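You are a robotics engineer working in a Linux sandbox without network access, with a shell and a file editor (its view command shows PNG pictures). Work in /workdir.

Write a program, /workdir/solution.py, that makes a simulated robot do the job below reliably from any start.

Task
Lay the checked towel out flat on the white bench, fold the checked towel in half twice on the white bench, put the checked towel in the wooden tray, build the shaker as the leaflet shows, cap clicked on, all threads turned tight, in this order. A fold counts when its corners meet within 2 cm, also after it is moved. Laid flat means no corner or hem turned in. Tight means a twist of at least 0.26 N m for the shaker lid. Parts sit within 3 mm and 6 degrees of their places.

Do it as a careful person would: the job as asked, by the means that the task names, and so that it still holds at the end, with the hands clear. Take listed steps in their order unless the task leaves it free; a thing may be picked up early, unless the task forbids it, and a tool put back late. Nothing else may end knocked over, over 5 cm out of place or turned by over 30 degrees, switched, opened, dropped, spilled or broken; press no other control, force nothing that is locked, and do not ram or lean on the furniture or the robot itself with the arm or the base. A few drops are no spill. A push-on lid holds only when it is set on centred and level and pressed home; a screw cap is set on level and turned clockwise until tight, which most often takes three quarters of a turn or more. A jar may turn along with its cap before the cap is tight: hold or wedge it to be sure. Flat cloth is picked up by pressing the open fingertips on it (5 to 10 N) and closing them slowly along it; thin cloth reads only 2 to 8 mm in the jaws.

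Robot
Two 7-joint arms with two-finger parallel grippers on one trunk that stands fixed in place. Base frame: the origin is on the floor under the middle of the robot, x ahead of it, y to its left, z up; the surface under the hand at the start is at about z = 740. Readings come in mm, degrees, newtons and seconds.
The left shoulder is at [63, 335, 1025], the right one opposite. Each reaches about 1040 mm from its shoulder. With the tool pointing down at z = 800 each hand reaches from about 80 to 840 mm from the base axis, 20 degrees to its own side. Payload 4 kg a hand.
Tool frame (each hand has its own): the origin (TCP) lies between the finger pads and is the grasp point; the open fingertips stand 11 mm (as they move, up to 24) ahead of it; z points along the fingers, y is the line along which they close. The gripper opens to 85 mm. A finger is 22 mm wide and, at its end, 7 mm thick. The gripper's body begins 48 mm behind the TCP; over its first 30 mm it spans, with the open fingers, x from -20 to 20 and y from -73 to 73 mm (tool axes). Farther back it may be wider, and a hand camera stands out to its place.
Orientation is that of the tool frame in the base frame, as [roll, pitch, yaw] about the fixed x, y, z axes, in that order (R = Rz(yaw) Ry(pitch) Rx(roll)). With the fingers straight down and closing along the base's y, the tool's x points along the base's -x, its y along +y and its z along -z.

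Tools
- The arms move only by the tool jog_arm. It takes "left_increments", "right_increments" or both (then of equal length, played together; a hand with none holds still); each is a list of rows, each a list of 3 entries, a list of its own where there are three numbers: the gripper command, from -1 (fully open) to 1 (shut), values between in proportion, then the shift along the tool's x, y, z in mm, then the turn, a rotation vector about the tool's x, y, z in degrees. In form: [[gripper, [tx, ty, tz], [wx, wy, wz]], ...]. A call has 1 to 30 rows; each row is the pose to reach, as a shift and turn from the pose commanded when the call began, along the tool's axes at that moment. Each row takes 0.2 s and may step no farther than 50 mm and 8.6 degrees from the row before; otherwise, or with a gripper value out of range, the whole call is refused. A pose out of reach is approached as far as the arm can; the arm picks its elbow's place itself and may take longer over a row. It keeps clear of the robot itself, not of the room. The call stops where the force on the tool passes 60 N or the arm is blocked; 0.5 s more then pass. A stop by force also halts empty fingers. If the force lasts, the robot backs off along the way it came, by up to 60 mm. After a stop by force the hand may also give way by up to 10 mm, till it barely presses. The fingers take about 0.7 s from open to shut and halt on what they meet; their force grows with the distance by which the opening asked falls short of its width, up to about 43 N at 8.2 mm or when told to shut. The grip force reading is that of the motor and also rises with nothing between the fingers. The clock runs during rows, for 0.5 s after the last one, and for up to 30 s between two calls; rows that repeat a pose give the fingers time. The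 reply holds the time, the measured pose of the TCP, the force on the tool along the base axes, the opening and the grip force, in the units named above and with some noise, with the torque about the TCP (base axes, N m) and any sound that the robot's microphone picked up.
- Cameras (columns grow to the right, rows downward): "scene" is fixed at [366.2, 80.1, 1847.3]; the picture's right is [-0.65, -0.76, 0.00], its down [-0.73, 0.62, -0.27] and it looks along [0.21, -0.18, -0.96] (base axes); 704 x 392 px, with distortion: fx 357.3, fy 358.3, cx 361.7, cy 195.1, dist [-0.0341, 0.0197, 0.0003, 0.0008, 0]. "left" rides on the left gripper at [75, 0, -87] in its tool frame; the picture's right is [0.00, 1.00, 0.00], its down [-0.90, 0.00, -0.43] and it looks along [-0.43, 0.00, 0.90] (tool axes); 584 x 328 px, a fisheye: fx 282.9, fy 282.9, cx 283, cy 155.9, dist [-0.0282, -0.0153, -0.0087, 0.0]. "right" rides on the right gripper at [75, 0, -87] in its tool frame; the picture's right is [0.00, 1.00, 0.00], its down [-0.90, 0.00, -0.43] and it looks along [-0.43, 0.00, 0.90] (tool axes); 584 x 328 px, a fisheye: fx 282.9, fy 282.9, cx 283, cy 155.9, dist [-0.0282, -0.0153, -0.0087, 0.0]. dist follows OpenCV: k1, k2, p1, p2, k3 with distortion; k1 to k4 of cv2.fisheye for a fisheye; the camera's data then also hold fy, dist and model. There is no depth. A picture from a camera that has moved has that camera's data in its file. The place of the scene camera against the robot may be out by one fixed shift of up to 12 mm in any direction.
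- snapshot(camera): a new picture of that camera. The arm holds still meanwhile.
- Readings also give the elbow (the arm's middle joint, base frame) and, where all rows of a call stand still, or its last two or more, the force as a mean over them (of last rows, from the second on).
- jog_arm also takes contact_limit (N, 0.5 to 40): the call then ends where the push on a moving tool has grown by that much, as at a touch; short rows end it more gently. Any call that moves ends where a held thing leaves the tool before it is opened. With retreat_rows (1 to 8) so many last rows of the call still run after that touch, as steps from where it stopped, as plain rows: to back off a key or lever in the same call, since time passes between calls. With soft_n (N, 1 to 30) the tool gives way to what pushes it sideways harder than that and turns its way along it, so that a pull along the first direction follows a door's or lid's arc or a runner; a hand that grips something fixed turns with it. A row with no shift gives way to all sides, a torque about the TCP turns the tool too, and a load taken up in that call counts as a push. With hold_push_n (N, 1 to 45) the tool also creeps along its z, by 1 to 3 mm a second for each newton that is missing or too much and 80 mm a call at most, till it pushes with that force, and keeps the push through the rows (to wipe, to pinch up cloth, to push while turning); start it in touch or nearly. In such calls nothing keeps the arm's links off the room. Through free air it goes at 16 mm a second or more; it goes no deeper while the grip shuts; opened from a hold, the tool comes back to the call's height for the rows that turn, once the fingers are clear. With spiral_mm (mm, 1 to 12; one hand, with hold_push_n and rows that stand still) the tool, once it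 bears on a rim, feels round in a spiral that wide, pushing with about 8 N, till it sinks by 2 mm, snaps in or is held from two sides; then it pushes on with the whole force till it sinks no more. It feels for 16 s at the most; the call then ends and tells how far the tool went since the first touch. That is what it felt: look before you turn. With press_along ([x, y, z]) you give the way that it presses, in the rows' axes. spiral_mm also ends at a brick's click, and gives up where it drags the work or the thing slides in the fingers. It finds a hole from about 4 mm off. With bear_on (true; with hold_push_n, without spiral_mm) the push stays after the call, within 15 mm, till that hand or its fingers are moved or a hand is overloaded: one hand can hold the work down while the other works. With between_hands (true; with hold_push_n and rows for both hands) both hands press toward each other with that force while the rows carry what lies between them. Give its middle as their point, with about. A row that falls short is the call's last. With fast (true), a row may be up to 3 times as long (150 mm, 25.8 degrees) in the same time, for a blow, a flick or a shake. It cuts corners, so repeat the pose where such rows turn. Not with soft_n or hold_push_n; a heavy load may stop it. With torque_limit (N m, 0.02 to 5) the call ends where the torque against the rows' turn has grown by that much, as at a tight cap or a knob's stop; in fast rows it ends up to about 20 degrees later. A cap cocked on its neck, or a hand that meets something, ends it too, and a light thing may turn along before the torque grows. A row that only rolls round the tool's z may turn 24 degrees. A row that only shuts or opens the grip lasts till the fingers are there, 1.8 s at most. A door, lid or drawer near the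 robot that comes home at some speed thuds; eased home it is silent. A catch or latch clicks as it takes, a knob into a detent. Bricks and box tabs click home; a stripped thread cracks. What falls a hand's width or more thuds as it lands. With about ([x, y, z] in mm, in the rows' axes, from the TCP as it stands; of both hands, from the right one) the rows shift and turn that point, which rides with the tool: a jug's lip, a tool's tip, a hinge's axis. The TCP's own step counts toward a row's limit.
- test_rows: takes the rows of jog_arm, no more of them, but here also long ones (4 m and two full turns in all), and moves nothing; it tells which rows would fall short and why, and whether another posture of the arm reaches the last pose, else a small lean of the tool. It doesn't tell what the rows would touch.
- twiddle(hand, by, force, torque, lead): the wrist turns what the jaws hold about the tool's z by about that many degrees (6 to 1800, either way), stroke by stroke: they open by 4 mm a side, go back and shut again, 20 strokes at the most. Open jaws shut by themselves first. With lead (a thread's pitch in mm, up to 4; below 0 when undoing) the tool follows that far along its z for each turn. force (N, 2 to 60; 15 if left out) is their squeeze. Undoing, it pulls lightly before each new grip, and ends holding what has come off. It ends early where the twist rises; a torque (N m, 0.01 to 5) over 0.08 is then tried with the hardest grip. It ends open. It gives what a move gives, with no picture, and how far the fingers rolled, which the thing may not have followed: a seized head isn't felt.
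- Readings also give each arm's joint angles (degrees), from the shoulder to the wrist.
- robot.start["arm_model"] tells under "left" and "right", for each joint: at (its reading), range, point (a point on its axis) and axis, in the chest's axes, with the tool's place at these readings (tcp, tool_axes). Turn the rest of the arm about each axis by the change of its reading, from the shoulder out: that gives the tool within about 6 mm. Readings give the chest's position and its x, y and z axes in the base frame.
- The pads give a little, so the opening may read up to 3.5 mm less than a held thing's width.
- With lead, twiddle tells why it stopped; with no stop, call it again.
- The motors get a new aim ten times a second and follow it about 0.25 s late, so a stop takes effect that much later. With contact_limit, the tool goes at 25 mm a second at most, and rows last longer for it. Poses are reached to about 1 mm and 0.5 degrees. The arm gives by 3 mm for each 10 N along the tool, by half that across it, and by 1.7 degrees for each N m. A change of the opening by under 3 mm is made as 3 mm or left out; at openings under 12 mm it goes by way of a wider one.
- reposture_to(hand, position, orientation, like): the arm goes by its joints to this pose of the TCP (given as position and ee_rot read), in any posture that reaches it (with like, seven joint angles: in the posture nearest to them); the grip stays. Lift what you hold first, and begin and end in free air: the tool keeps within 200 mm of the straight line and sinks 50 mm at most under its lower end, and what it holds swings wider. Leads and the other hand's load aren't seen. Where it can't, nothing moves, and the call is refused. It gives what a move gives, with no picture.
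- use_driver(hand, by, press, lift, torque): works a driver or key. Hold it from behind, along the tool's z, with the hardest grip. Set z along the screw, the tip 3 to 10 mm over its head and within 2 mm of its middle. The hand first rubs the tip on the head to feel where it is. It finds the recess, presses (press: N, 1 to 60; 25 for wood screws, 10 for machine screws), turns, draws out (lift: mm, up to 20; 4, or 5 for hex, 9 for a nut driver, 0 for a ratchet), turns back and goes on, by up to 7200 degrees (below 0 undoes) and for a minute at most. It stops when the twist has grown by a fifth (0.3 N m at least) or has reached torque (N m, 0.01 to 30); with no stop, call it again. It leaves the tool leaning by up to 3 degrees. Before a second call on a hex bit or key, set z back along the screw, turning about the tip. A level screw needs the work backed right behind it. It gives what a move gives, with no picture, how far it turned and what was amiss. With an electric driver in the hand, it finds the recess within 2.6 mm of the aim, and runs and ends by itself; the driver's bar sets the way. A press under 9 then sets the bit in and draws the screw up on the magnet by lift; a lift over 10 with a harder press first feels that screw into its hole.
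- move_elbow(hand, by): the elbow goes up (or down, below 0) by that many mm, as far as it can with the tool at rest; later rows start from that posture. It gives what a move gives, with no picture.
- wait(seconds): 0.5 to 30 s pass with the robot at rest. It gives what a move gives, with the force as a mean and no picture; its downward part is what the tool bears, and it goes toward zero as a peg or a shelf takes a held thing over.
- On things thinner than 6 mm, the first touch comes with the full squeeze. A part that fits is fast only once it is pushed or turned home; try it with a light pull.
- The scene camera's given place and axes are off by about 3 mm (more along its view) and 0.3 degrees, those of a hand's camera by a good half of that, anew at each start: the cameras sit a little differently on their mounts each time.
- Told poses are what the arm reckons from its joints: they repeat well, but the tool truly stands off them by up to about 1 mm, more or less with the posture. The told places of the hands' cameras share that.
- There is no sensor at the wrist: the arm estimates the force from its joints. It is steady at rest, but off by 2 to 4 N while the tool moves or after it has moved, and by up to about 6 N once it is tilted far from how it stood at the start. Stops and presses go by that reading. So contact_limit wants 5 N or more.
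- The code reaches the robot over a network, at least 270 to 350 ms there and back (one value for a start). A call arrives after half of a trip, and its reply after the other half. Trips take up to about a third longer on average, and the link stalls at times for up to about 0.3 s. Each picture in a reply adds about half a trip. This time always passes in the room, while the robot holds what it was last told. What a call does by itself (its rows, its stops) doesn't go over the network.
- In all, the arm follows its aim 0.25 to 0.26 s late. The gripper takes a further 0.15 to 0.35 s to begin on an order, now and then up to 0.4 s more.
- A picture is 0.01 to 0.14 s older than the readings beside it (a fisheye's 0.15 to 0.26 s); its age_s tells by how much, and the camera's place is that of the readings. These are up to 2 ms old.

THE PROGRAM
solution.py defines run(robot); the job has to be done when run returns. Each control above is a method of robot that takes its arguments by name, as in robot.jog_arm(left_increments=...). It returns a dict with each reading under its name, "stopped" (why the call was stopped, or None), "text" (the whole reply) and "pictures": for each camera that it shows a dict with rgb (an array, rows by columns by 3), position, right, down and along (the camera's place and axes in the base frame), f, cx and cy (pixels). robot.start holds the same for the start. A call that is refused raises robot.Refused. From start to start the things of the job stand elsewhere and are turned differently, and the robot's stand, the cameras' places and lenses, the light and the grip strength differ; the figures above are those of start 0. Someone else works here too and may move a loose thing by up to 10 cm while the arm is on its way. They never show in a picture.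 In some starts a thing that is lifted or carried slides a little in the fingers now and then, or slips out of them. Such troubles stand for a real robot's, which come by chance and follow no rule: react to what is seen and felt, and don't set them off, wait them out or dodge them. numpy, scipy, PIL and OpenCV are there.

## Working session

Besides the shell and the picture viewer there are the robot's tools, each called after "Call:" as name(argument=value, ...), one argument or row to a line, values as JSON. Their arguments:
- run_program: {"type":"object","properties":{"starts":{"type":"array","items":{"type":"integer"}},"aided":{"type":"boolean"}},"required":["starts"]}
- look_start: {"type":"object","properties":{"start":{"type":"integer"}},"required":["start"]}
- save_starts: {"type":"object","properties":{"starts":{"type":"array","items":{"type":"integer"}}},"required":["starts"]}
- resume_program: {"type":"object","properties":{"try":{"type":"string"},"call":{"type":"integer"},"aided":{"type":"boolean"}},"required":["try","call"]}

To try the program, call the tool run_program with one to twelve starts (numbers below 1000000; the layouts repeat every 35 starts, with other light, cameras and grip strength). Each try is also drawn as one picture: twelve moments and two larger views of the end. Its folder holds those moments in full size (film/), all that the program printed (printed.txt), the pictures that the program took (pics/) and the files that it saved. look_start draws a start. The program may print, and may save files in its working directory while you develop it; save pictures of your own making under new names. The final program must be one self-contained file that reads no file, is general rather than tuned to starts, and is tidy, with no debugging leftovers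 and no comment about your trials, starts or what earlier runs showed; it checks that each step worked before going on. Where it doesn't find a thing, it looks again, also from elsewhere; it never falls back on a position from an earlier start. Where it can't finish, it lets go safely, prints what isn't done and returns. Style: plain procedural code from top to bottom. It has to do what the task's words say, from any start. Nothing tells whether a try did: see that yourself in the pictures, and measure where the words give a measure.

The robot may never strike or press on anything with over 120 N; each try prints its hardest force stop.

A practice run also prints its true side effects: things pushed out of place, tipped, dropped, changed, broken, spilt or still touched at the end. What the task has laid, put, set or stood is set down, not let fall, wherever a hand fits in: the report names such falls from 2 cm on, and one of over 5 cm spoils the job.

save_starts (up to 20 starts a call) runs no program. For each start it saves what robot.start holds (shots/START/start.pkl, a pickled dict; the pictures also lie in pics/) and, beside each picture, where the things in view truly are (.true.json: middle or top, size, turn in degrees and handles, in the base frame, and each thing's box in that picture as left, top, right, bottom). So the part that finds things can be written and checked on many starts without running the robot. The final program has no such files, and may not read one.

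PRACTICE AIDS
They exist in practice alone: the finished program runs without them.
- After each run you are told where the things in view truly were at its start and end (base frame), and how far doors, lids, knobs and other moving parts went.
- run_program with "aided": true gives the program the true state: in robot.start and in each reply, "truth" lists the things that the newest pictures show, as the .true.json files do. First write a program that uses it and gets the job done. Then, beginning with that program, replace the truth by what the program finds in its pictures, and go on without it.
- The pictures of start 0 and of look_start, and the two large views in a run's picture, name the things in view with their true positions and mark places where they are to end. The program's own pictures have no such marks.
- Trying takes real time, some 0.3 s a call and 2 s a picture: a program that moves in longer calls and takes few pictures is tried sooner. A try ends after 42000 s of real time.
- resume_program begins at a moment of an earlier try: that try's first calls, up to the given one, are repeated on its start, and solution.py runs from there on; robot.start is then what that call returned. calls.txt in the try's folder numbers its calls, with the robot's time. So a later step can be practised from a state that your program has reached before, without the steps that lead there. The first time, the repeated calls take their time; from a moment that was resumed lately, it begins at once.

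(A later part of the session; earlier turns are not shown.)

View /tmp/m.png

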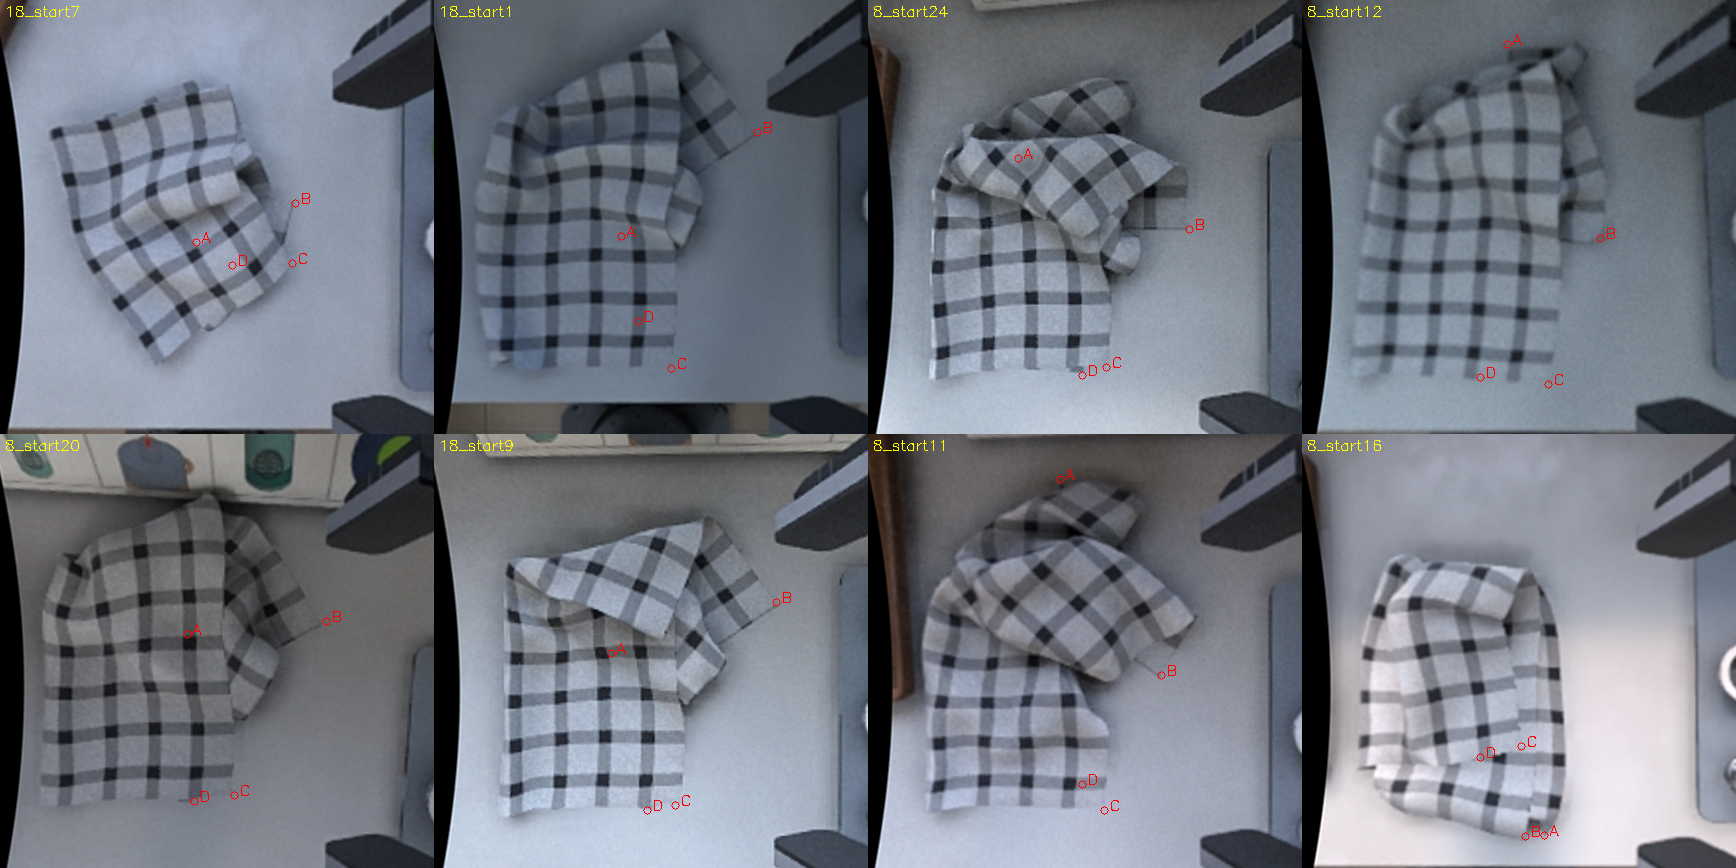

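```bash
cd /workdir && ls && cat base.py && cat which.py
```

```text
base.py
c2.py
cloth.py
lg.sh
lib0.py
mkwhich.py
mont.py
ov.py
pics
runs
see.py
shots
sm.py
solution.py
start0
t1.py
t10.py
t11.py
t12.py
t13.py
t2.py
t3.py
t4.py
t5.py
t6.py
t7.py
t8.py
t9.py
tc.py
vt.py
which.py
import math
import time
import numpy as np
import cv2
from scipy.spatial.transform import Rotation as Rot
from scipy.optimize import least_squares

S = {}
LOG = open("log.txt", "w")
T0 = time.time()


def log(*a):
    print(*a, file=LOG, flush=True)


def rotz(deg):
    return Rot.from_euler("z", deg, degrees=True).as_matrix()


def rotv(v):
    return Rot.from_rotvec(np.asarray(v, float), degrees=True).as_matrix()


def down(yaw):
    return rotz(yaw) @ np.diag([1.0, -1.0, -1.0])


def note(reply, hands=("left", "right")):
    S["last"] = reply
    S["n"] = S.get("n", 0) + 1
    for h in hands:
        log(S["n"], "t", reply["t"], "w%.0f" % (time.time() - T0), h[0], reply[h + "_position"], reply[h + "_ee_rot"], "F", reply[h + "_force"], "M", reply[h + "_moment"], "gap", reply[h + "_finger_gap"], reply[h + "_finger_force"], "q", [round(v) for v in reply[h + "_joint angles"]], "el", [round(v) for v in reply[h + "_elbow"]], reply["stopped"] or "")
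    for line in reply["text"].split("\n"):
        if not line.startswith(("t:", "left_", "right_", "chest", "left joints allow", "right joints allow", "hardest", "stops so far", "stopped")):
            log("    >>", line)
    return reply


def pos(hand):
    return np.array(S["last"][hand + "_position"], float)


def rot(hand):
    return Rot.from_euler("xyz", S["last"][hand + "_ee_rot"], degrees=True).as_matrix()


def gap(hand):
    return S["last"][hand + "_finger_gap"]


def force(hand):
    return np.array(S["last"][hand + "_force"], float)


def joints(hand):
    return np.array(S["last"][hand + "_joint angles"], float)


def grip_for(mm):
    return float(np.clip(1 - 2 * mm / 85.0, -1, 1))


def forward(hand, q):
    m = S["model"][hand]
    r, t = np.eye(3), np.array(S["chest"], float)
    points = []
    for a, p, at, qi in zip(m["axis"], m["point"], m["at"], q):
        p = np.array(p)
        points.append(r @ p + t)
        ri = rotv(np.array(a) / np.linalg.norm(a) * (qi - at))
        t = t + r @ (p - ri @ p)
        r = r @ ri
    return r @ np.array(m["tcp"]) + t, r @ np.array(m["tool_axes"]).T, points


def posture(hand, p, r, q0=None):
    lim = np.array(S["model"][hand]["range"])
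    best = None
    sh = np.array(S["model"][hand]["point"][1])
    az = math.degrees(math.atan2(p[1] - sh[1], p[0] - sh[0]))
    sign = S["model"][hand]["axis"][0][2]
    for q7 in ((0, 110, -110) if q0 is None else (None,)):
        start = np.array([az * sign, 25, 0, 85, 0, 70, q7], float) if q0 is None else np.clip(q0, lim[:, 0] + 4, lim[:, 1] - 4)

        def res(q):
            pp, rr, _ = forward(hand, q)
            return np.r_[pp - p, 5 * Rot.from_matrix(rr @ r.T).as_rotvec(degrees=True), 0.05 * q[2]]
        f = least_squares(res, start, bounds=(lim[:, 0] + 3, lim[:, 1] - 3), max_nfev=40)
        if best is None or f.cost < best.cost - 0.1:
            best = f
        if best.cost < 0.05:
            break
    return best.x, best.cost


def by_joints(hand, q, p=None, r=None):
    if p is None:
        p, r, _ = forward(hand, q)
    return note(S["robot"].reposture_to(hand=hand, position=[float(v) for v in p], orientation=[float(v) for v in Rot.from_matrix(r).as_euler("xyz", degrees=True)], like=[float(v) for v in q]), [hand])


def repose(hand, p, r):
    p = np.array(p, float)
    q, cost = posture(hand, p, r)
    q0 = joints(hand)
    log("repose", hand, np.round(q), round(cost, 2))
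    return by_joints(hand, q, p, r)


def tip_reach(g):
    return math.sqrt(57 ** 2 - (g / 2 - 5.5) ** 2) - 33


def rows_for(hand, path):
    p0, r0 = pos(hand), rot(hand)
    return [[grip_for(g), [float(v) for v in r0.T @ (p - p0)], [float(v) for v in Rot.from_matrix(r0.T @ r).as_rotvec(degrees=True)]] for p, r, g in path]


def play(paths, **kw):
    n = len(next(iter(paths.values())))
    for i in range(0, n, 30):
        note(S["robot"].jog_arm(**{h + "_increments": rows_for(h, pa[i:i + 30]) for h, pa in paths.items()}, **kw), list(paths))
        for h, pa in paths.items():
            S[h] = pa[i:i + 30][-1][2]
        if S["last"]["stopped"]:
            break
    return S["last"]


def line(p0, r0, p, r, g, step=45, n=None):
    w = Rot.from_matrix(r @ r0.T).as_rotvec(degrees=True)
    n = max(n or 1, math.ceil(np.linalg.norm(p - p0) / step), math.ceil(np.linalg.norm(w) / 7.5))
    return [(p0 + (p - p0) * k / n, rotv(w * k / n) @ r0, g) for k in range(1, n + 1)]


def move(hand, p=None, r=None, g=None, step=45, **kw):
    p0, r0 = pos(hand), rot(hand)
    return play({hand: line(p0, r0, p0 if p is None else np.array(p, float), r0 if r is None else r, S[hand] if g is None else g, step)}, **kw)


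def snap(cam):
    S["n"] = S.get("n", 0) + 1
    log(S["n"], "snap", cam)
    return S["robot"].snapshot(camera=cam)["pictures"][cam]


def init(robot):
    S.update(n=0, robot=robot, last=robot.start, model=MODEL0 if "arm_model" not in robot.start else robot.start["arm_model"], chest=robot.start["chest position"])
    for h in ("left", "right"):
        S[h] = gap(h) if gap(h) > 8 else 0


MODEL0 = {'left': {'at': [29.48, 23.98, -8.57, 58.93, 3.53, 97.29, 143.11], 'range': [[-175.0, 175.0], [-126.0, 126.0], [-175.0, 175.0], [2.0, 145.0], [-175.0, 175.0], [-117.0, 117.0], [-175.0, 175.0]], 'point': [[60.0, 330.0, -128.4], [62.6, 334.7, 0.0], [140.2, 298.1, 192.2], [210.8, 251.0, 384.8], [372.3, 121.9, 411.7], [456.3, 58.7, 425.2], [456.3, 58.6, 257.8]], 'axis': [[0.0, 0.0, -1.0], [0.4922, 0.8705, 0.0], [0.3538, -0.2, 0.9137], [0.6052, 0.7938, -0.0605], [0.7934, -0.5952, 0.1273], [0.6, 0.8, 0.0005], [0.0006, 0.0002, -1.0]], 'slides': [False, False, False, False, False, False, False], 'tcp': [456.3, 58.6, 115.7], 'tool_axes': [[-1.0, -0.0004, -0.0006], [-0.0004, 1.0, 0.0002], [0.0006, 0.0002, -1.0]]}, 'right': {'at': [-30.87, 19.78, -52.69, 83.7, 15.72, 84.19, 158.25], 'range': [[-175.0, 175.0], [-126.0, 126.0], [-175.0, 175.0], [2.0, 145.0], [-175.0, 175.0], [-117.0, 117.0], [-175.0, 175.0]], 'point': [[60.0, -330.0, -128.4], [57.2, -334.6, 0.0], [115.1, -376.6, 198.0], [174.1, -407.4, 397.6], [364.6, -324.8, 378.4], [462.4, -285.5, 367.7], [462.5, -285.4, 200.3]], 'axis': [[0.0, 0.0, 1.0], [0.513, 0.8584, 0.0], [-0.2905, 0.1736, -0.941], [-0.3315, 0.9043, 0.2692], [-0.9241, -0.3687, 0.1007], [-0.3706, 0.9288, -0.0003], [-0.0007, 0.0001, 1.0]], 'slides': [False, False, False, False, False, False, False], 'tcp': [462.6, -285.4, 58.2], 'tool_axes': [[-1.0, -0.0001, -0.0007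], [-0.0001, 1.0, -0.0001], [0.0007, -0.0001, -1.0]]}}


def run(robot):
    init(robot)
    try:
        main(robot)
    except Exception:
        import traceback
        log(traceback.format_exc())
        print("EXC", traceback.format_exc().split("\n")[-2][:80])
TAB={3: [458.6, 39.6, 439.6, -319.6, 286.5, -81.1, 1806.8, 365.5, -319.3, 1221.8, 383.4, 38.1, 1241.5], 83: [452.1, 84.0, 455.4, -297.4, 276.9, 184.7, 1847.9, 379.1, -298.2, 1189.0, 376.2, 85.9, 1196.6], 106: [452.9, 77.6, 396.0, -234.2, 401.2, -282.0, 1819.9, 321.4, -233.2, 1191.2, 379.0, 76.0, 1210.0], 23: [459.9, 0.7, 427.7, -458.0, 380.5, -225.5, 1843.3, 351.8, -458.7, 1227.4, 384.1, 1.9, 1228.3], 33: [374.1, 32.1, 455.4, -431.2, 213.6, 121.2, 2143.4, 380.6, -430.3, 1199.7, 299.7, 31.1, 1131.9], 8: [372.3, 54.1, 473.4, -378.0, 274.5, 5.9, 1838.5, 399.0, -378.7, 1167.7, 295.7, 53.9, 1224.8], 5: [455.3, 66.7, 416.2, -349.8, 248.1, -9.9, 1777.4, 340.4, -350.3, 1195.5, 379.5, 68.1, 1146.1], 17: [457.9, -32.6, 458.7, -464.8, 223.7, 702.2, 1211.0, 384.8, -464.9, 1206.0, 382.5, -34.4, 1240.3], 26: [459.3, 19.1, 448.1, -307.7, 381.7, -55.7, 1829.1, 373.5, -307.0, 1158.5, 384.3, 17.6, 1241.3], 27: [436.9, 143.4, 460.0, -289.3, 149.7, -3.6, 2157.5, 384.2, -290.8, 1149.1, 360.7, 145.1, 1204.2], 21: [456.7, 48.9, 469.9, -414.9, 211.0, 153.1, 2140.1, 395.6, -416.1, 1130.8, 379.9, 48.6, 1241.2], 71: [454.7, 69.6, 497.6, -381.9, 525.5, -814.3, 1468.2, 423.3, -382.0, 1166.8, 378.0, 68.5, 1138.6], 9: [542.5, -32.1, 411.7, -355.3, 339.1, -903.2, 1418.5, 336.3, -355.7, 1235.2, 466.5, -30.8, 1166.9], 48: [540.6, 58.3, 440.6, -319.0, 283.2, -32.7, 1882.2, 364.5, -318.4, 1207.6, 466.3, 59.0, 1170.5], 2: [454.6, 67.7, 392.2, -376.8, 400.7, 54.4, 1824.1, 317.6, -375.9, 1223.9, 380.7, 66.5, 1169.4], 11: [458.8, -29.2, 431.4, -455.2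, 193.7, -16.9, 1804.3, 355.4, -454.6, 1139.1, 385.5, -27.9, 1241.2], 25: [457.2, 54.5, 375.3, -266.1, 392.9, -8.4, 1838.5, 299.3, -266.0, 1212.6, 382.8, 55.7, 1241.1], 13: [449.1, 102.0, 402.3, -365.6, 257.3, 27.5, 1871.4, 326.6, -366.5, 1231.6, 372.7, 103.5, 1164.5], 6: [371.1, 60.4, 380.6, -258.3, 313.2, -68.9, 1855.9, 304.8, -259.1, 1203.2, 295.4, 62.3, 1238.7], 14: [448.7, 101.7, 384.8, -251.4, 112.4, 3.1, 2161.6, 310.6, -252.6, 1233.5, 372.2, 100.8, 1168.9], 19: [539.4, 65.8, 403.3, -422.3, 295.2, -149.4, 1825.4, 327.2, -422.2, 1182.4, 465.3, 67.6, 1166.4], 29: [434.0, 151.6, 474.8, -264.4, 130.1, -592.7, 1975.2, 400.6, -263.3, 1148.7, 359.9, 150.3, 1225.0], 223: [538.5, 73.3, 387.7, -247.7, 17.6, 97.9, 2151.6, 313.2, -248.3, 1198.9, 461.8, 72.0, 1151.2], 30: [452.0, 81.3, 440.1, -319.2, 55.9, 25.2, 2162.0, 364.1, -318.5, 1196.4, 378.8, 82.4, 1205.0], 72: [457.4, 45.9, 408.8, -358.3, 229.6, -491.0, 2117.8, 333.7, -357.4, 1200.6, 383.4, 45.9, 1237.4], 142: [541.1, 51.0, 454.0, -467.7, 265.8, -58.4, 1801.9, 379.3, -468.8, 1193.3, 464.0, 50.8, 1183.5], 24: [538.7, 71.8, 429.7, -333.5, 231.4, -6.6, 1827.2, 354.6, -332.0, 1221.3, 465.3, 70.4, 1173.4], 36: [449.3, 98.1, 460.0, -289.4, 315.0, 9.0, 1821.5, 384.6, -290.2, 1152.8, 372.8, 99.4, 1140.1], 118: [541.7, 38.2, 439.0, -320.0, 265.7, -74.7, 1877.9, 365.1, -319.5, 1139.5, 467.1, 36.5, 1187.1], 188: [448.4, 99.7, 457.6, -293.6, 286.2, 78.3, 1872.9, 381.9, -292.6, 1157.6, 374.4, 100.7, 1205.3], 7: [539.9, 61.0, 442.4, -316.3, 347.7, -41.8, 1821.9, 368.1, -315.6, 1207.0, 465.4, 59.5, 1171.8], 0: [456.6, 58.6, 462.7, -285.5, 366.2, 80.1, 1847.3, 386.7, -284.8, 1170.0, 382.4, 59.3, 1228.1], 141: [453.7, 73.3, 452.7, -299.7, 350.8, -16.2, 1834.1, 376.8, -299.6, 1158.3, 379.6, 74.7, 1141.8], 31: [459.7, 22.2, 440.3, -318.6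, 314.2, 556.4, 1552.8, 365.1, -317.5, 1163.8, 386.1, 20.8, 1241.0], 22: [369.5, 65.9, 482.6, -398.0, 323.6, -80.4, 1822.6, 406.5, -399.1, 1164.2, 293.6, 67.4, 1223.5], 20: [459.1, -22.4, 459.7, -378.3, 169.2, 650.5, 1416.7, 384.6, -377.5, 1174.2, 385.5, -23.1, 1241.1], 10: [580.1, 34.1, 421.6, -343.3, 222.6, -36.4, 1844.9, 347.2, -342.6, 1199.5, 505.7, 32.5, 1143.9], 18: [441.3, 132.3, 472.4, -331.3, 163.4, 168.3, 2168.0, 396.6, -330.9, 1172.9, 367.2, 133.1, 1201.7], 15: [541.8, 42.8, 454.8, -297.4, 252.1, -809.5, 1960.2, 378.6, -298.2, 1190.2, 466.2, 44.5, 1178.7], 32: [444.9, 116.5, 486.5, -312.5, 408.6, -35.3, 1854.2, 411.7, -314.0, 1152.3, 367.8, 116.7, 1151.6], 37: [460.3, -10.5, 475.7, -524.6, 326.7, -237.5, 1825.0, 400.7, -523.3, 1146.7, 386.9, -11.3, 1241.0], 12: [445.0, 115.5, 463.6, -283.4, 237.3, 9.6, 1801.9, 388.7, -284.6, 1176.2, 368.3, 115.8, 1162.9], 107: [538.3, 73.5, 415.8, -350.2, 383.3, 618.1, 1398.0, 341.4, -349.9, 1192.0, 463.1, 72.3, 1151.7], 16: [460.3, 0.5, 430.2, -456.0, 299.2, -91.5, 1840.2, 355.3, -457.0, 1203.4, 383.5, 0.3, 1240.8], 4: [455.9, 58.0, 463.6, -282.9, 199.4, 32.2, 1803.9, 389.6, -283.1, 1186.6, 380.7, 56.5, 1241.2], 1: [360.8, 107.8, 459.0, -291.3, 373.5, -20.6, 1840.6, 384.5, -290.7, 1189.9, 285.7, 106.3, 1235.7], 28: [458.7, 33.1, 433.2, -327.5, 257.4, 607.1, 1425.0, 357.5, -328.6, 1198.6, 382.7, 34.8, 1239.0], 34: [438.4, 138.8, 481.0, -252.3, 325.9, 41.8, 1820.7, 405.4, -253.4, 1147.4, 361.8, 140.2, 1133.4], 153: [540.7, 56.0, 447.0, -309.6, 276.4, 52.1, 1873.9, 370.9, -309.0, 1209.9, 466.4, 57.0, 1181.0]}
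def which(robot):
    st=robot.start
    v=np.array(st['left_position'][:2]+st['right_position'][:2]+list(st['pictures']['scene']['position'])+list(st['pictures']['right']['position'])+list(st['pictures']['left']['position']))
    return min(TAB,key=lambda s:np.linalg.norm(np.array(TAB[s])-v))
def tru(name,reply=None):
    for t in (reply or S['last']).get('truth',[]):
        if t['name']==name: return t
def tw(tag='',cam=None):
    r=S['last']
    if cam:
        S['n']+=1;r=S['shot']=S['robot'].snapshot(camera=cam)
    t=tru('checked towel',r)
    if t: log('   TW',tag,S['n'],[[int(a) for a in c] for c in t['own_corners']],t['lies_open'],t['top_z'])
    return np.array(t['own_corners']) if t else None
def unit(v):
    v=np.array(v,float);return v/np.linalg.norm(v)
def yaw_for(axis,near):
    y=math.degrees(math.atan2(axis[1],axis[0]))+90
    return (y-near+90)%180-90+near
def mirror(p,a,b):
    u=unit(b-a);d=p-a;return a+2*(d@u)*u-d
```

```bash
cd /workdir && cat see.py && cat c2.py && cat t12.py
```

```text
PITCH = 39.0


def project(pic, points):
    d = np.asarray(points, float) - pic["position"]
    x, y, z = d @ np.array(pic["right"]), d @ np.array(pic["down"]), d @ np.array(pic["along"])
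    r = np.hypot(x, y) + 1e-9
    t = np.arctan2(r, z)
    k = pic["dist"]
    if pic["model"] == "fisheye":
        bent = t * (1 + k[0] * t ** 2 + k[1] * t ** 4 + k[2] * t ** 6 + k[3] * t ** 8)
    else:
        a = np.tan(np.minimum(t, 1.2))
        bent = a * (1 + k[0] * a ** 2 + k[1] * a ** 4 + k[4] * a ** 6)
    bent = np.where(t > 1.05, 99, bent)
    return np.stack([pic["cx"] + pic["f"] * bent * x / r, pic["cy"] + pic["fy"] * bent * y / r], -1)


def sample(pic, points, image=None):
    uv = project(pic, points).astype(np.float32)
    image = pic["rgb"] if image is None else image
    flat = uv.reshape(-1, uv.shape[-2] if uv.ndim > 1 else 1, 2)
    out = cv2.remap(image.astype(np.float32), flat[..., 0], flat[..., 1], cv2.INTER_LINEAR, borderValue=(math.nan,) * 3)
    return out.reshape(uv.shape[:-1] + image.shape[2:])


def grid(centre, half, z, step):
    a = np.arange(-half, half + step / 2, step)
    x, y = np.meshgrid(centre[0] + a, centre[1] + a, indexing="ij")
    return np.stack([x, y, np.full_like(x, z)], -1)


def dark_checks(pic, z):
    points = grid(np.array(pic["position"]) + 60 * np.array(pic["along"]), 330, z, 2.0)
    grey = sample(pic, points).mean(-1)
    seen = np.isfinite(grey)
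    grey = cv2.GaussianBlur(np.where(seen, grey, 0), (0, 0), 1.3)
    lows = (grey <= cv2.erode(grey, np.ones((9, 9)))) & (cv2.erode(seen.astype(np.uint8), np.ones((11, 11))) > 0)
    lows[:12] = lows[-12:] = lows[:, :12] = lows[:, -12:] = False
    turn = np.arange(24) * math.pi / 12
    found = []
    for i, j in np.argwhere(lows):
        ring = grey[np.round(i + 8 * np.cos(turn)).astype(int), np.round(j + 8 * np.sin(turn)).astype(int)]
        if grey[i, j] < 0.62 * np.median(ring) and np.percentile(ring, 20) > 1.35 * grey[i, j]:
            weight = np.maximum(0.6 * grey[i, j] + 0.4 * np.percentile(ring, 20) - grey[i - 4:i + 5, j - 4:j + 5], 0)
            found.append(np.tensordot(weight, points[i - 4:i + 5, j - 4:j + 5, :2]) / weight.sum())
    return found


def lattice(pics, z):
    dots = []
    for pic in pics:
        for p in dark_checks(pic, z):
            twin = [k for k, q in enumerate(dots) if np.linalg.norm(p - q) < 12]
            if twin:
                dots[twin[0]] = (dots[twin[0]] + p) / 2
            else:
                dots.append(p)
    dots = np.array(dots).reshape(-1, 2)
    best, tried = {}, set()
    for seed in range(len(dots)):
        d = dots - dots[seed]
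        d = d[abs(np.linalg.norm(d, axis=1) - PITCH) < 5]
        if seed in tried or len(d) != 4:
            continue
        axes = np.array([d[d[:, 0].argmax()], d[d[:, 1].argmax()]])
        if abs(np.linalg.det(axes)) < 0.85 * PITCH ** 2:
            continue
        cells, used, todo = {(0, 0): dots[seed]}, {seed}, [(0, 0)]
        for i, j in todo:
            for step in ((1, 0), (-1, 0), (0, 1), (0, -1)):
                cell = (i + step[0], j + step[1])
                miss = np.linalg.norm(dots - cells[i, j] - step @ axes, axis=1)
                k = miss.argmin()
                if cell not in cells and k not in used and miss[k] < 11:
                    cells[cell] = dots[k]
                    used.add(k)
                    todo.append(cell)
        tried |= used
        best = max(best, cells, key=len)
    return best
SHOULDER = {"left": np.array([63.0, 335.0, 1025.0]), "right": np.array([63.0, -335.0, 1025.0])}
UP = np.array([0.0, 0.0, 1.0])
H = ("left", "right")
AIM = {}


def azimuth(hand, p):
    d = np.asarray(p)[:2] - SHOULDER[hand][:2]
    return math.degrees(math.atan2(d[1], d[0]))


def heading(deg):
    return np.array([math.cos(math.radians(deg)), math.sin(math.radians(deg)), 0.0])


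def lean(hand, p, yaw, base=(0, 0, 0)):
    axis = heading(azimuth(hand, p) - 90)
    r0 = rotv(base) @ down(yaw)
    span = lambda t: np.linalg.norm(p - 309.5 * (rotv(axis * t) @ r0)[:, 2] - SHOULDER[hand])
    t = 0.0
    while span(t) > 705 and t < 75:
        t += 0.5
    while span(t) < 310 and t > -45:
        t -= 0.5
    return rotv(axis * t) @ r0


def tip(hand):
    return pos(hand) + 24 * rot(hand)[:, 2]


def tip_pose(hand, t, yaw, base=(0, 0, 0), g=0):
    r = lean(hand, t + 24 * UP, yaw, base)
    return t - tip_reach(g) * r[:, 2], r


def glide(goals, g=None):
    n = max(len(line(pos(h), rot(h), p, r, 0)) for h, (p, r) in goals.items())
    play({h: line(pos(h), rot(h), p, r, S[h] if g is None else g, n=n) for h, (p, r) in goals.items()})


def both_to(goals, g=None):
    turning = [h for h, (p, r) in goals.items() if Rot.from_matrix(r @ rot(h).T).magnitude() > 0.9]
    if turning and len(goals) == 2 and abs(pos('left')[1] - pos('right')[1]) < 150:
        glide({h: (p, lean(h, p, *AIM[h])) for h, (p, r) in goals.items()}, g)
    for h in turning:
        repose(h, np.r_[pos(h)[:2], max(pos(h)[2] - 40, 900)] if len(goals) == 2 else np.r_[goals[h][0][:2], 900], goals[h][1])
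    glide(goals, g)


def pinch(spots, g0, push=7, shut=0):
    AIM.update({h: s[1:] for h, s in spots.items()})
    goal = {h: tip_pose(h, np.r_[c, 748.0], yaw, base, g0) for h, (c, yaw, base) in spots.items()}
    n = max(3, max(math.ceil(np.linalg.norm(p - pos(h)) / 18) for h, (p, r) in goal.items()))
    play({h: line(pos(h), rot(h), p, r, g0, n=n) + [(p, r, g0)] * 2 for h, (p, r) in goal.items()})
    f = float(np.clip(push + np.mean([force(h)[2] for h in spots]), push - 3, push + 7))
    paths = {}
    for h in spots:
        p, r = pos(h), rot(h)
        paths[h] = [(p, r, g0)] * (3 + push // 6) + [(p + r[:, 2] * (tip_reach(g0) - tip_reach(g)), r, g) for g in np.linspace(g0, 13, int((g0 - 13) / 5) + 1)[1:]]
    play(paths, hold_push_n=f)
    play({h: [(pos(h), rot(h), shut)] * 4 for h in spots})
    log("   NIP", g0, [(h, gap(h), S["last"][h + "_finger_force"]) for h in spots])
    return all(gap(h) > 0.5 for h in spots)


def take(spots, gs, push=7):
    both_to({h: tip_pose(h, np.r_[c, 800], yaw, base) for h, (c, yaw, base) in spots.items()}, gs[0])
    for g in gs:
        if pinch(spots, g, push):
            return
        spots = {h: s for h, s in spots.items() if gap(h) <= 0.5}
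        play({h: [(pos(h), rot(h), g)] * 2 for h in spots})
    raise RuntimeError("no cloth")


def sweep(curves, n, yaws={}, bases={}):
    paths = {}
    for h, curve in curves.items():
        t0, (y0, b0) = tip(h), AIM[h]
        AIM[h] = y1, b1 = yaws.get(h, y0), bases.get(h, b0)
        turn = (y1 - y0 + 180) % 360 - 180
        fix = Rot.from_matrix(rot(h) @ tip_pose(h, t0, y0, b0)[1].T).as_rotvec(degrees=True)
        paths[h] = []
        for s in np.arange(1, n + 1) / n:
            t = curve(s, t0)
            r = rotv(fix * (1 - s)) @ tip_pose(h, t, y0 + turn * s, np.multiply(b0, 1 - s) + np.multiply(b1, s))[1]
            paths[h].append((t - 24 * r[:, 2], r, 0))
    play(paths)
    if any(gap(h) < 0.4 for h in curves):
        tw("LOST", "scene")
        raise RuntimeError("lost")


def straight(to):
    return lambda s, t0: t0 + (np.array(to) - t0) * s


def trail(to, power=1.35):
    return lambda s, t0: t0 + (np.array(to) - t0) * np.array([1 - (1 - s) ** power] * 2 + [s])


def let_go(hands, g=30, up=90):
    play({h: [(pos(h), rot(h), g)] * 3 + line(pos(h), rot(h), pos(h) + (UP - rot(h)[:, 2]) * up / 2, rot(h), g, n=5) for h in hands})


def unpinch(hands, out, shift=24, push=6, g1=43):
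    play({h: [(pos(h), rot(h), 0)] * 2 for h in hands})
    f = float(np.clip(push + np.mean([force(h)[2] for h in hands]), 4, 14))
    play({h: [(pos(h), rot(h), 0)] * 3 + [(pos(h) + out * shift * g / 45, rot(h), g) for g in [13, *range(13, g1 + 1, 6), g1]] for h in hands}, hold_push_n=f)
    let_go(hands, g1, 70)


def look(c, tag, z=1000):
    g = {h: (np.r_[c + [0, s * 125], z], rotv([-25 * s, 0, 0]) @ down(-90 * s)) for h, s in zip(H, (1, -1))}
    both_to({h: g[h] for h in (H[::-1] if tag == 'start' else H)}, 85)
    a = snap('left')
    T = tw(tag, 'right')[:, :2]
    S['pics'] = [a, S['shot']['pictures']['right']]
    return T


Z0 = (0, 0, 0)
def unfold(o, v):
    if joints("right")[1] < 0 or S["last"]["right_elbow"][1] < -450:
        note(S["robot"].move_elbow(hand="right", by=120), ["right"])
    repose('left', [430, 200, 1080], down(-120))
    c=o + [-130, -325]
    repose('right', np.r_[c-[0,125],1000], rotv([25, 0, 0]) @ down(90))
    A, B, C, D = look(c, 'start')
    lf = tru('shaker leaflet', S['shot']); d = math.radians(lf['yaw'] + 90)
    foot = min(lf['centre'][0] - 96.5 / math.cos(d) - math.tan(d) * (o[1] - 315 + y - lf['centre'][1]) for y in (-156, 156))
    edge = o[0] - 340; far = min(foot - 12, edge + 455); log('   >> foot', foot - o[0], 'far', far - o[0])
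    o = A + [333, 167]
    take({'left': (o + [-97, -186], -90, Z0), 'right': (o + [-60, -466], 90, Z0)}, (50, 58, 66))
    yl = o[1] - 186; yr = o[1] - 462
    sweep({'left': straight([o[0] - 130, yl, 1030]), 'right': straight([o[0] - 130, yr, 1065])}, 12)
    sweep({'left': straight([o[0] + 30, yl, 1010]), 'right': straight([o[0] + 30, yr, 1045])}, 7)
    sweep({'left': trail([o[0] - 225, yl, 775]), 'right': trail([o[0] - 260, yr, 800])}, 14)
    let_go(H, 45, 80)
    A, B, C, D = look(o + [-150, -325], 'l1')
    w = unit(A - B); u = -np.array([w[1], -w[0]])
    take({'left': (A + u * 36 - w * 17, yaw_for(u, -90), Z0), 'right': (B + u * 36 + w * 17, yaw_for(u, 90), Z0)}, (46, 52, 58))
    d = min(278, np.linalg.norm(tip('left') - tip('right')))
    ys = (o[1] - 315 + d / 2, o[1] - 315 - d / 2)
    to = lambda how, x, z, *a: {h: how([x, y, z], *a) for h, y in zip(H, ys)}
    sweep(to(trail, edge - 35, 1185, 0.8), 22, {'left': -90, 'right': 90})
    sweep(to(straight, edge - 25, 1000), 6)
    sweep(to(trail, far - 42, 775, 1.0), 22)
    sweep(to(straight, far - 46, 748), 3)
    unpinch(H, np.array([1, 0, 0.]))
    T = look(o + [-130, -315], 'flat')
    if tru('checked towel', S['shot'])['lies_open'] < 0.9: raise RuntimeError('not flat')
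    return T, edge


def fold1(o, v, T, edge):
    L = lattice(S['pics'], 742); I = np.array(list(L))
    i1 = max(i for i in I[:, 0] if (I[:, 0] == i).sum() >= 4); j1 = max(j for j in I[:, 1] if (I[:, 1] == j).sum() >= 5)
    a, b = L[i1 - 5, j1], L[i1 - 5, j1 - 7]; w = unit(a - b); u = np.array([w[1], -w[0]])
    log('   >> mid', a, b, (T[0]+T[3])/2, (T[1]+T[2])/2)
    take({'left': (a + u * 4 - w * 13, yaw_for(u, -90), Z0), 'right': (b + u * 5 - w * 14, yaw_for(u, 90), Z0)}, (44, 50, 56))
    snap('left'); snap('scene')
    tw('f1 pinched', 'right')
    d = np.linalg.norm(tip('left') - tip('right'))
    ys = (o[1] - 305 + d / 2, o[1] - 305 - d / 2)
    to = lambda how, x, z, *a: {h: how([x, y, z], *a) for h, y in zip(H, ys)}
    sweep(to(straight, tip('left')[0], 990), 10, {'left': -90, 'right': 90})
    sweep(to(straight, edge - 50, 990), 9)
    sweep(to(straight, edge - 25, 900), 4)
    hem = max(edge + 18, min(385, o[0] + 50 - 226))
    sweep(to(trail, hem + 204, 752, 1.0), 16, bases={h: (0, 20, 0) for h in H})
    let_go(H, 30, 80)
    return look(np.array([hem + 110, o[1] - 305]), 'f1')
def fold2(o, v, T, edge):
    A, B, C, D = T
    G = T.mean(0); w = unit(A + D - B - C); u = np.array([w[1], -w[0]])
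    Gin = G + u * (v['inset'] + max(abs((A - D) @ u), abs((B - C) @ u)) / 2)
    off = w * v['off']; a = math.degrees(math.atan2(u[1], u[0]))
    if v.get('one'):
        move('right', np.r_[o + [-175, -450], 1050])
        hands = ('left',)
        take({'left': (G + u * v['one'] + off, a, Z0)}, (v['g'], 70), v['push'])
    else:
        hands = H
        take({'left': (G + u * 204 + off, a, Z0), 'right': (Gin + off, a + (180 if o[1] > 130 else 0), (0, -12, 0))}, (v['g'], 70), v['push'])
    snap('left'); tw('f2 pinched', 'right')
    d = np.linalg.norm(tip('left') - tip('right'))
    xs = (tip('left')[0], tip('left')[0] - d); y = G[1]
    to = lambda how, y, z, *a: {h: how([x, y, z], *a) for h, x in zip(hands, xs)}
    sweep(to(straight, y, 935), 9, {h: round(AIM[h][0] / 180) * 180 for h in hands})
    snap('left'); tw('f2 up', 'right')
    sweep(to(straight, y - 90, 935), 4)
    sweep(to(trail, y + 85, 755), 15, bases={h: np.add(AIM[h][1], (-20, 0, 0)) for h in hands})
    tw('f2 laid', 'scene')
    let_go(hands, 30, 110)
    return look(np.array([G[0] + 110, y + 20]), 'f2')


def scoop(h, p, inward, yaw, g0, thick, push=6, more=0):
    def at(g):
        t = np.r_[p + inward * (38 - g / 2), 748.0]
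        tilt = min(12, math.degrees(math.asin(min(1, thick / (g + 7))))) + more
        AIM[h] = (yaw, np.cross(np.r_[inward, 0], UP) * tilt)
        return (*tip_pose(h, t + UP * g / 2 * math.sin(math.radians(more)), *AIM[h], g), g)
    both_to({h: (at(g0)[0] + 50 * UP, at(g0)[1])}, g0)
    play({h: line(pos(h), rot(h), *at(g0), n=3) + [at(g0)] * 2})
    f = float(np.clip(push + force(h)[2], 4, 14))
    play({h: [at(g0)] * 3 + [at(g) for g in np.linspace(g0, 13, int((g0 - 13) / 5) + 1)[1:]]}, hold_push_n=f)
    play({h: [(pos(h), rot(h), 0)] * 4})
    log('   NIP scoop', gap(h))


def stow(o, v, T, edge):
    t = tru('linen tray', S['robot'].snapshot(camera='scene')) or tru('linen tray', S['robot'].start); S['n'] += 1
    m = T.mean(0)
    move('right', np.r_[o + [-175, -450], 1050])
    d = heading(t['yaw'] + 90)[:2]; e = np.array([-d[1], d[0]]); tc = np.array(t['top'][:2])
    if v['tg'] == 'scoop':
        scoop('left', m + [v['from'], 156], np.array([0., -1]), 0, 54, 6)
    else:
        take({'left': (m + [v['from'], 156 - 36], 0, Z0)}, (54, 62))
    tw('t pinched', 'left')
    c = tc + d * (v['from'] - 113)
    sweep({'left': trail(np.r_[tip('left')[:2] - [0, 60], 950], 0.8)}, 10, bases={'left': Z0})
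    tw('t up', 'left')
    sweep({'left': straight(np.r_[c - e * 135, 950])}, 10, {'left': t['yaw'] + 90})
    sweep({'left': straight(np.r_[c - e * 125, 880])}, 3)
    tw('t hang', 'scene')
    sweep({'left': trail(np.r_[c + e * 62, 765], 1.0)}, 14, bases={'left': np.r_[d, 0] * -15})
    let_go(['left'], 30, 200)
    log('   >> tray', t['top'], t['yaw'])
    tw('stowed', 'left')


def main(robot):
    V = lambda g, push, off, inset, tg, fr, **k: dict(g=g, push=push, off=off, inset=inset, tg=tg, **{'from': fr}, **k)
    v = {0: V(56, 7, 0, 16, 'scoop', 113), 1: V(56, 14, 0, 16, 'top', 113), 2: V(56, 7, 9, 16, 'scoop', 80), 9: V(56, 7, -9, 16, 'top', 80),
         24: V(46, 14, 0, 16, 'scoop', 113), 20: V(66, 7, 0, 16, 'scoop', 80), 27: V(56, 20, 0, 30, 'top', 113), 5: V(46, 7, 0, 16, 'top', 80),
         7: V(56, 10, 0, 16, 'scoop', 113, one=150), 11: V(66, 14, 0, 30, 'scoop', 113), 12: V(56, 12, 9, 16, 'top', 113), 16: V(56, 12, -9, 16, 'scoop', 80)}[which(robot)]
    o = np.array(tru('white bench')['top'][:2])
    T, edge = unfold(o, v)
    T = fold1(o, v, T, edge)
    T = fold2(o, v, T, edge)
    stow(o, v, T, edge)
```

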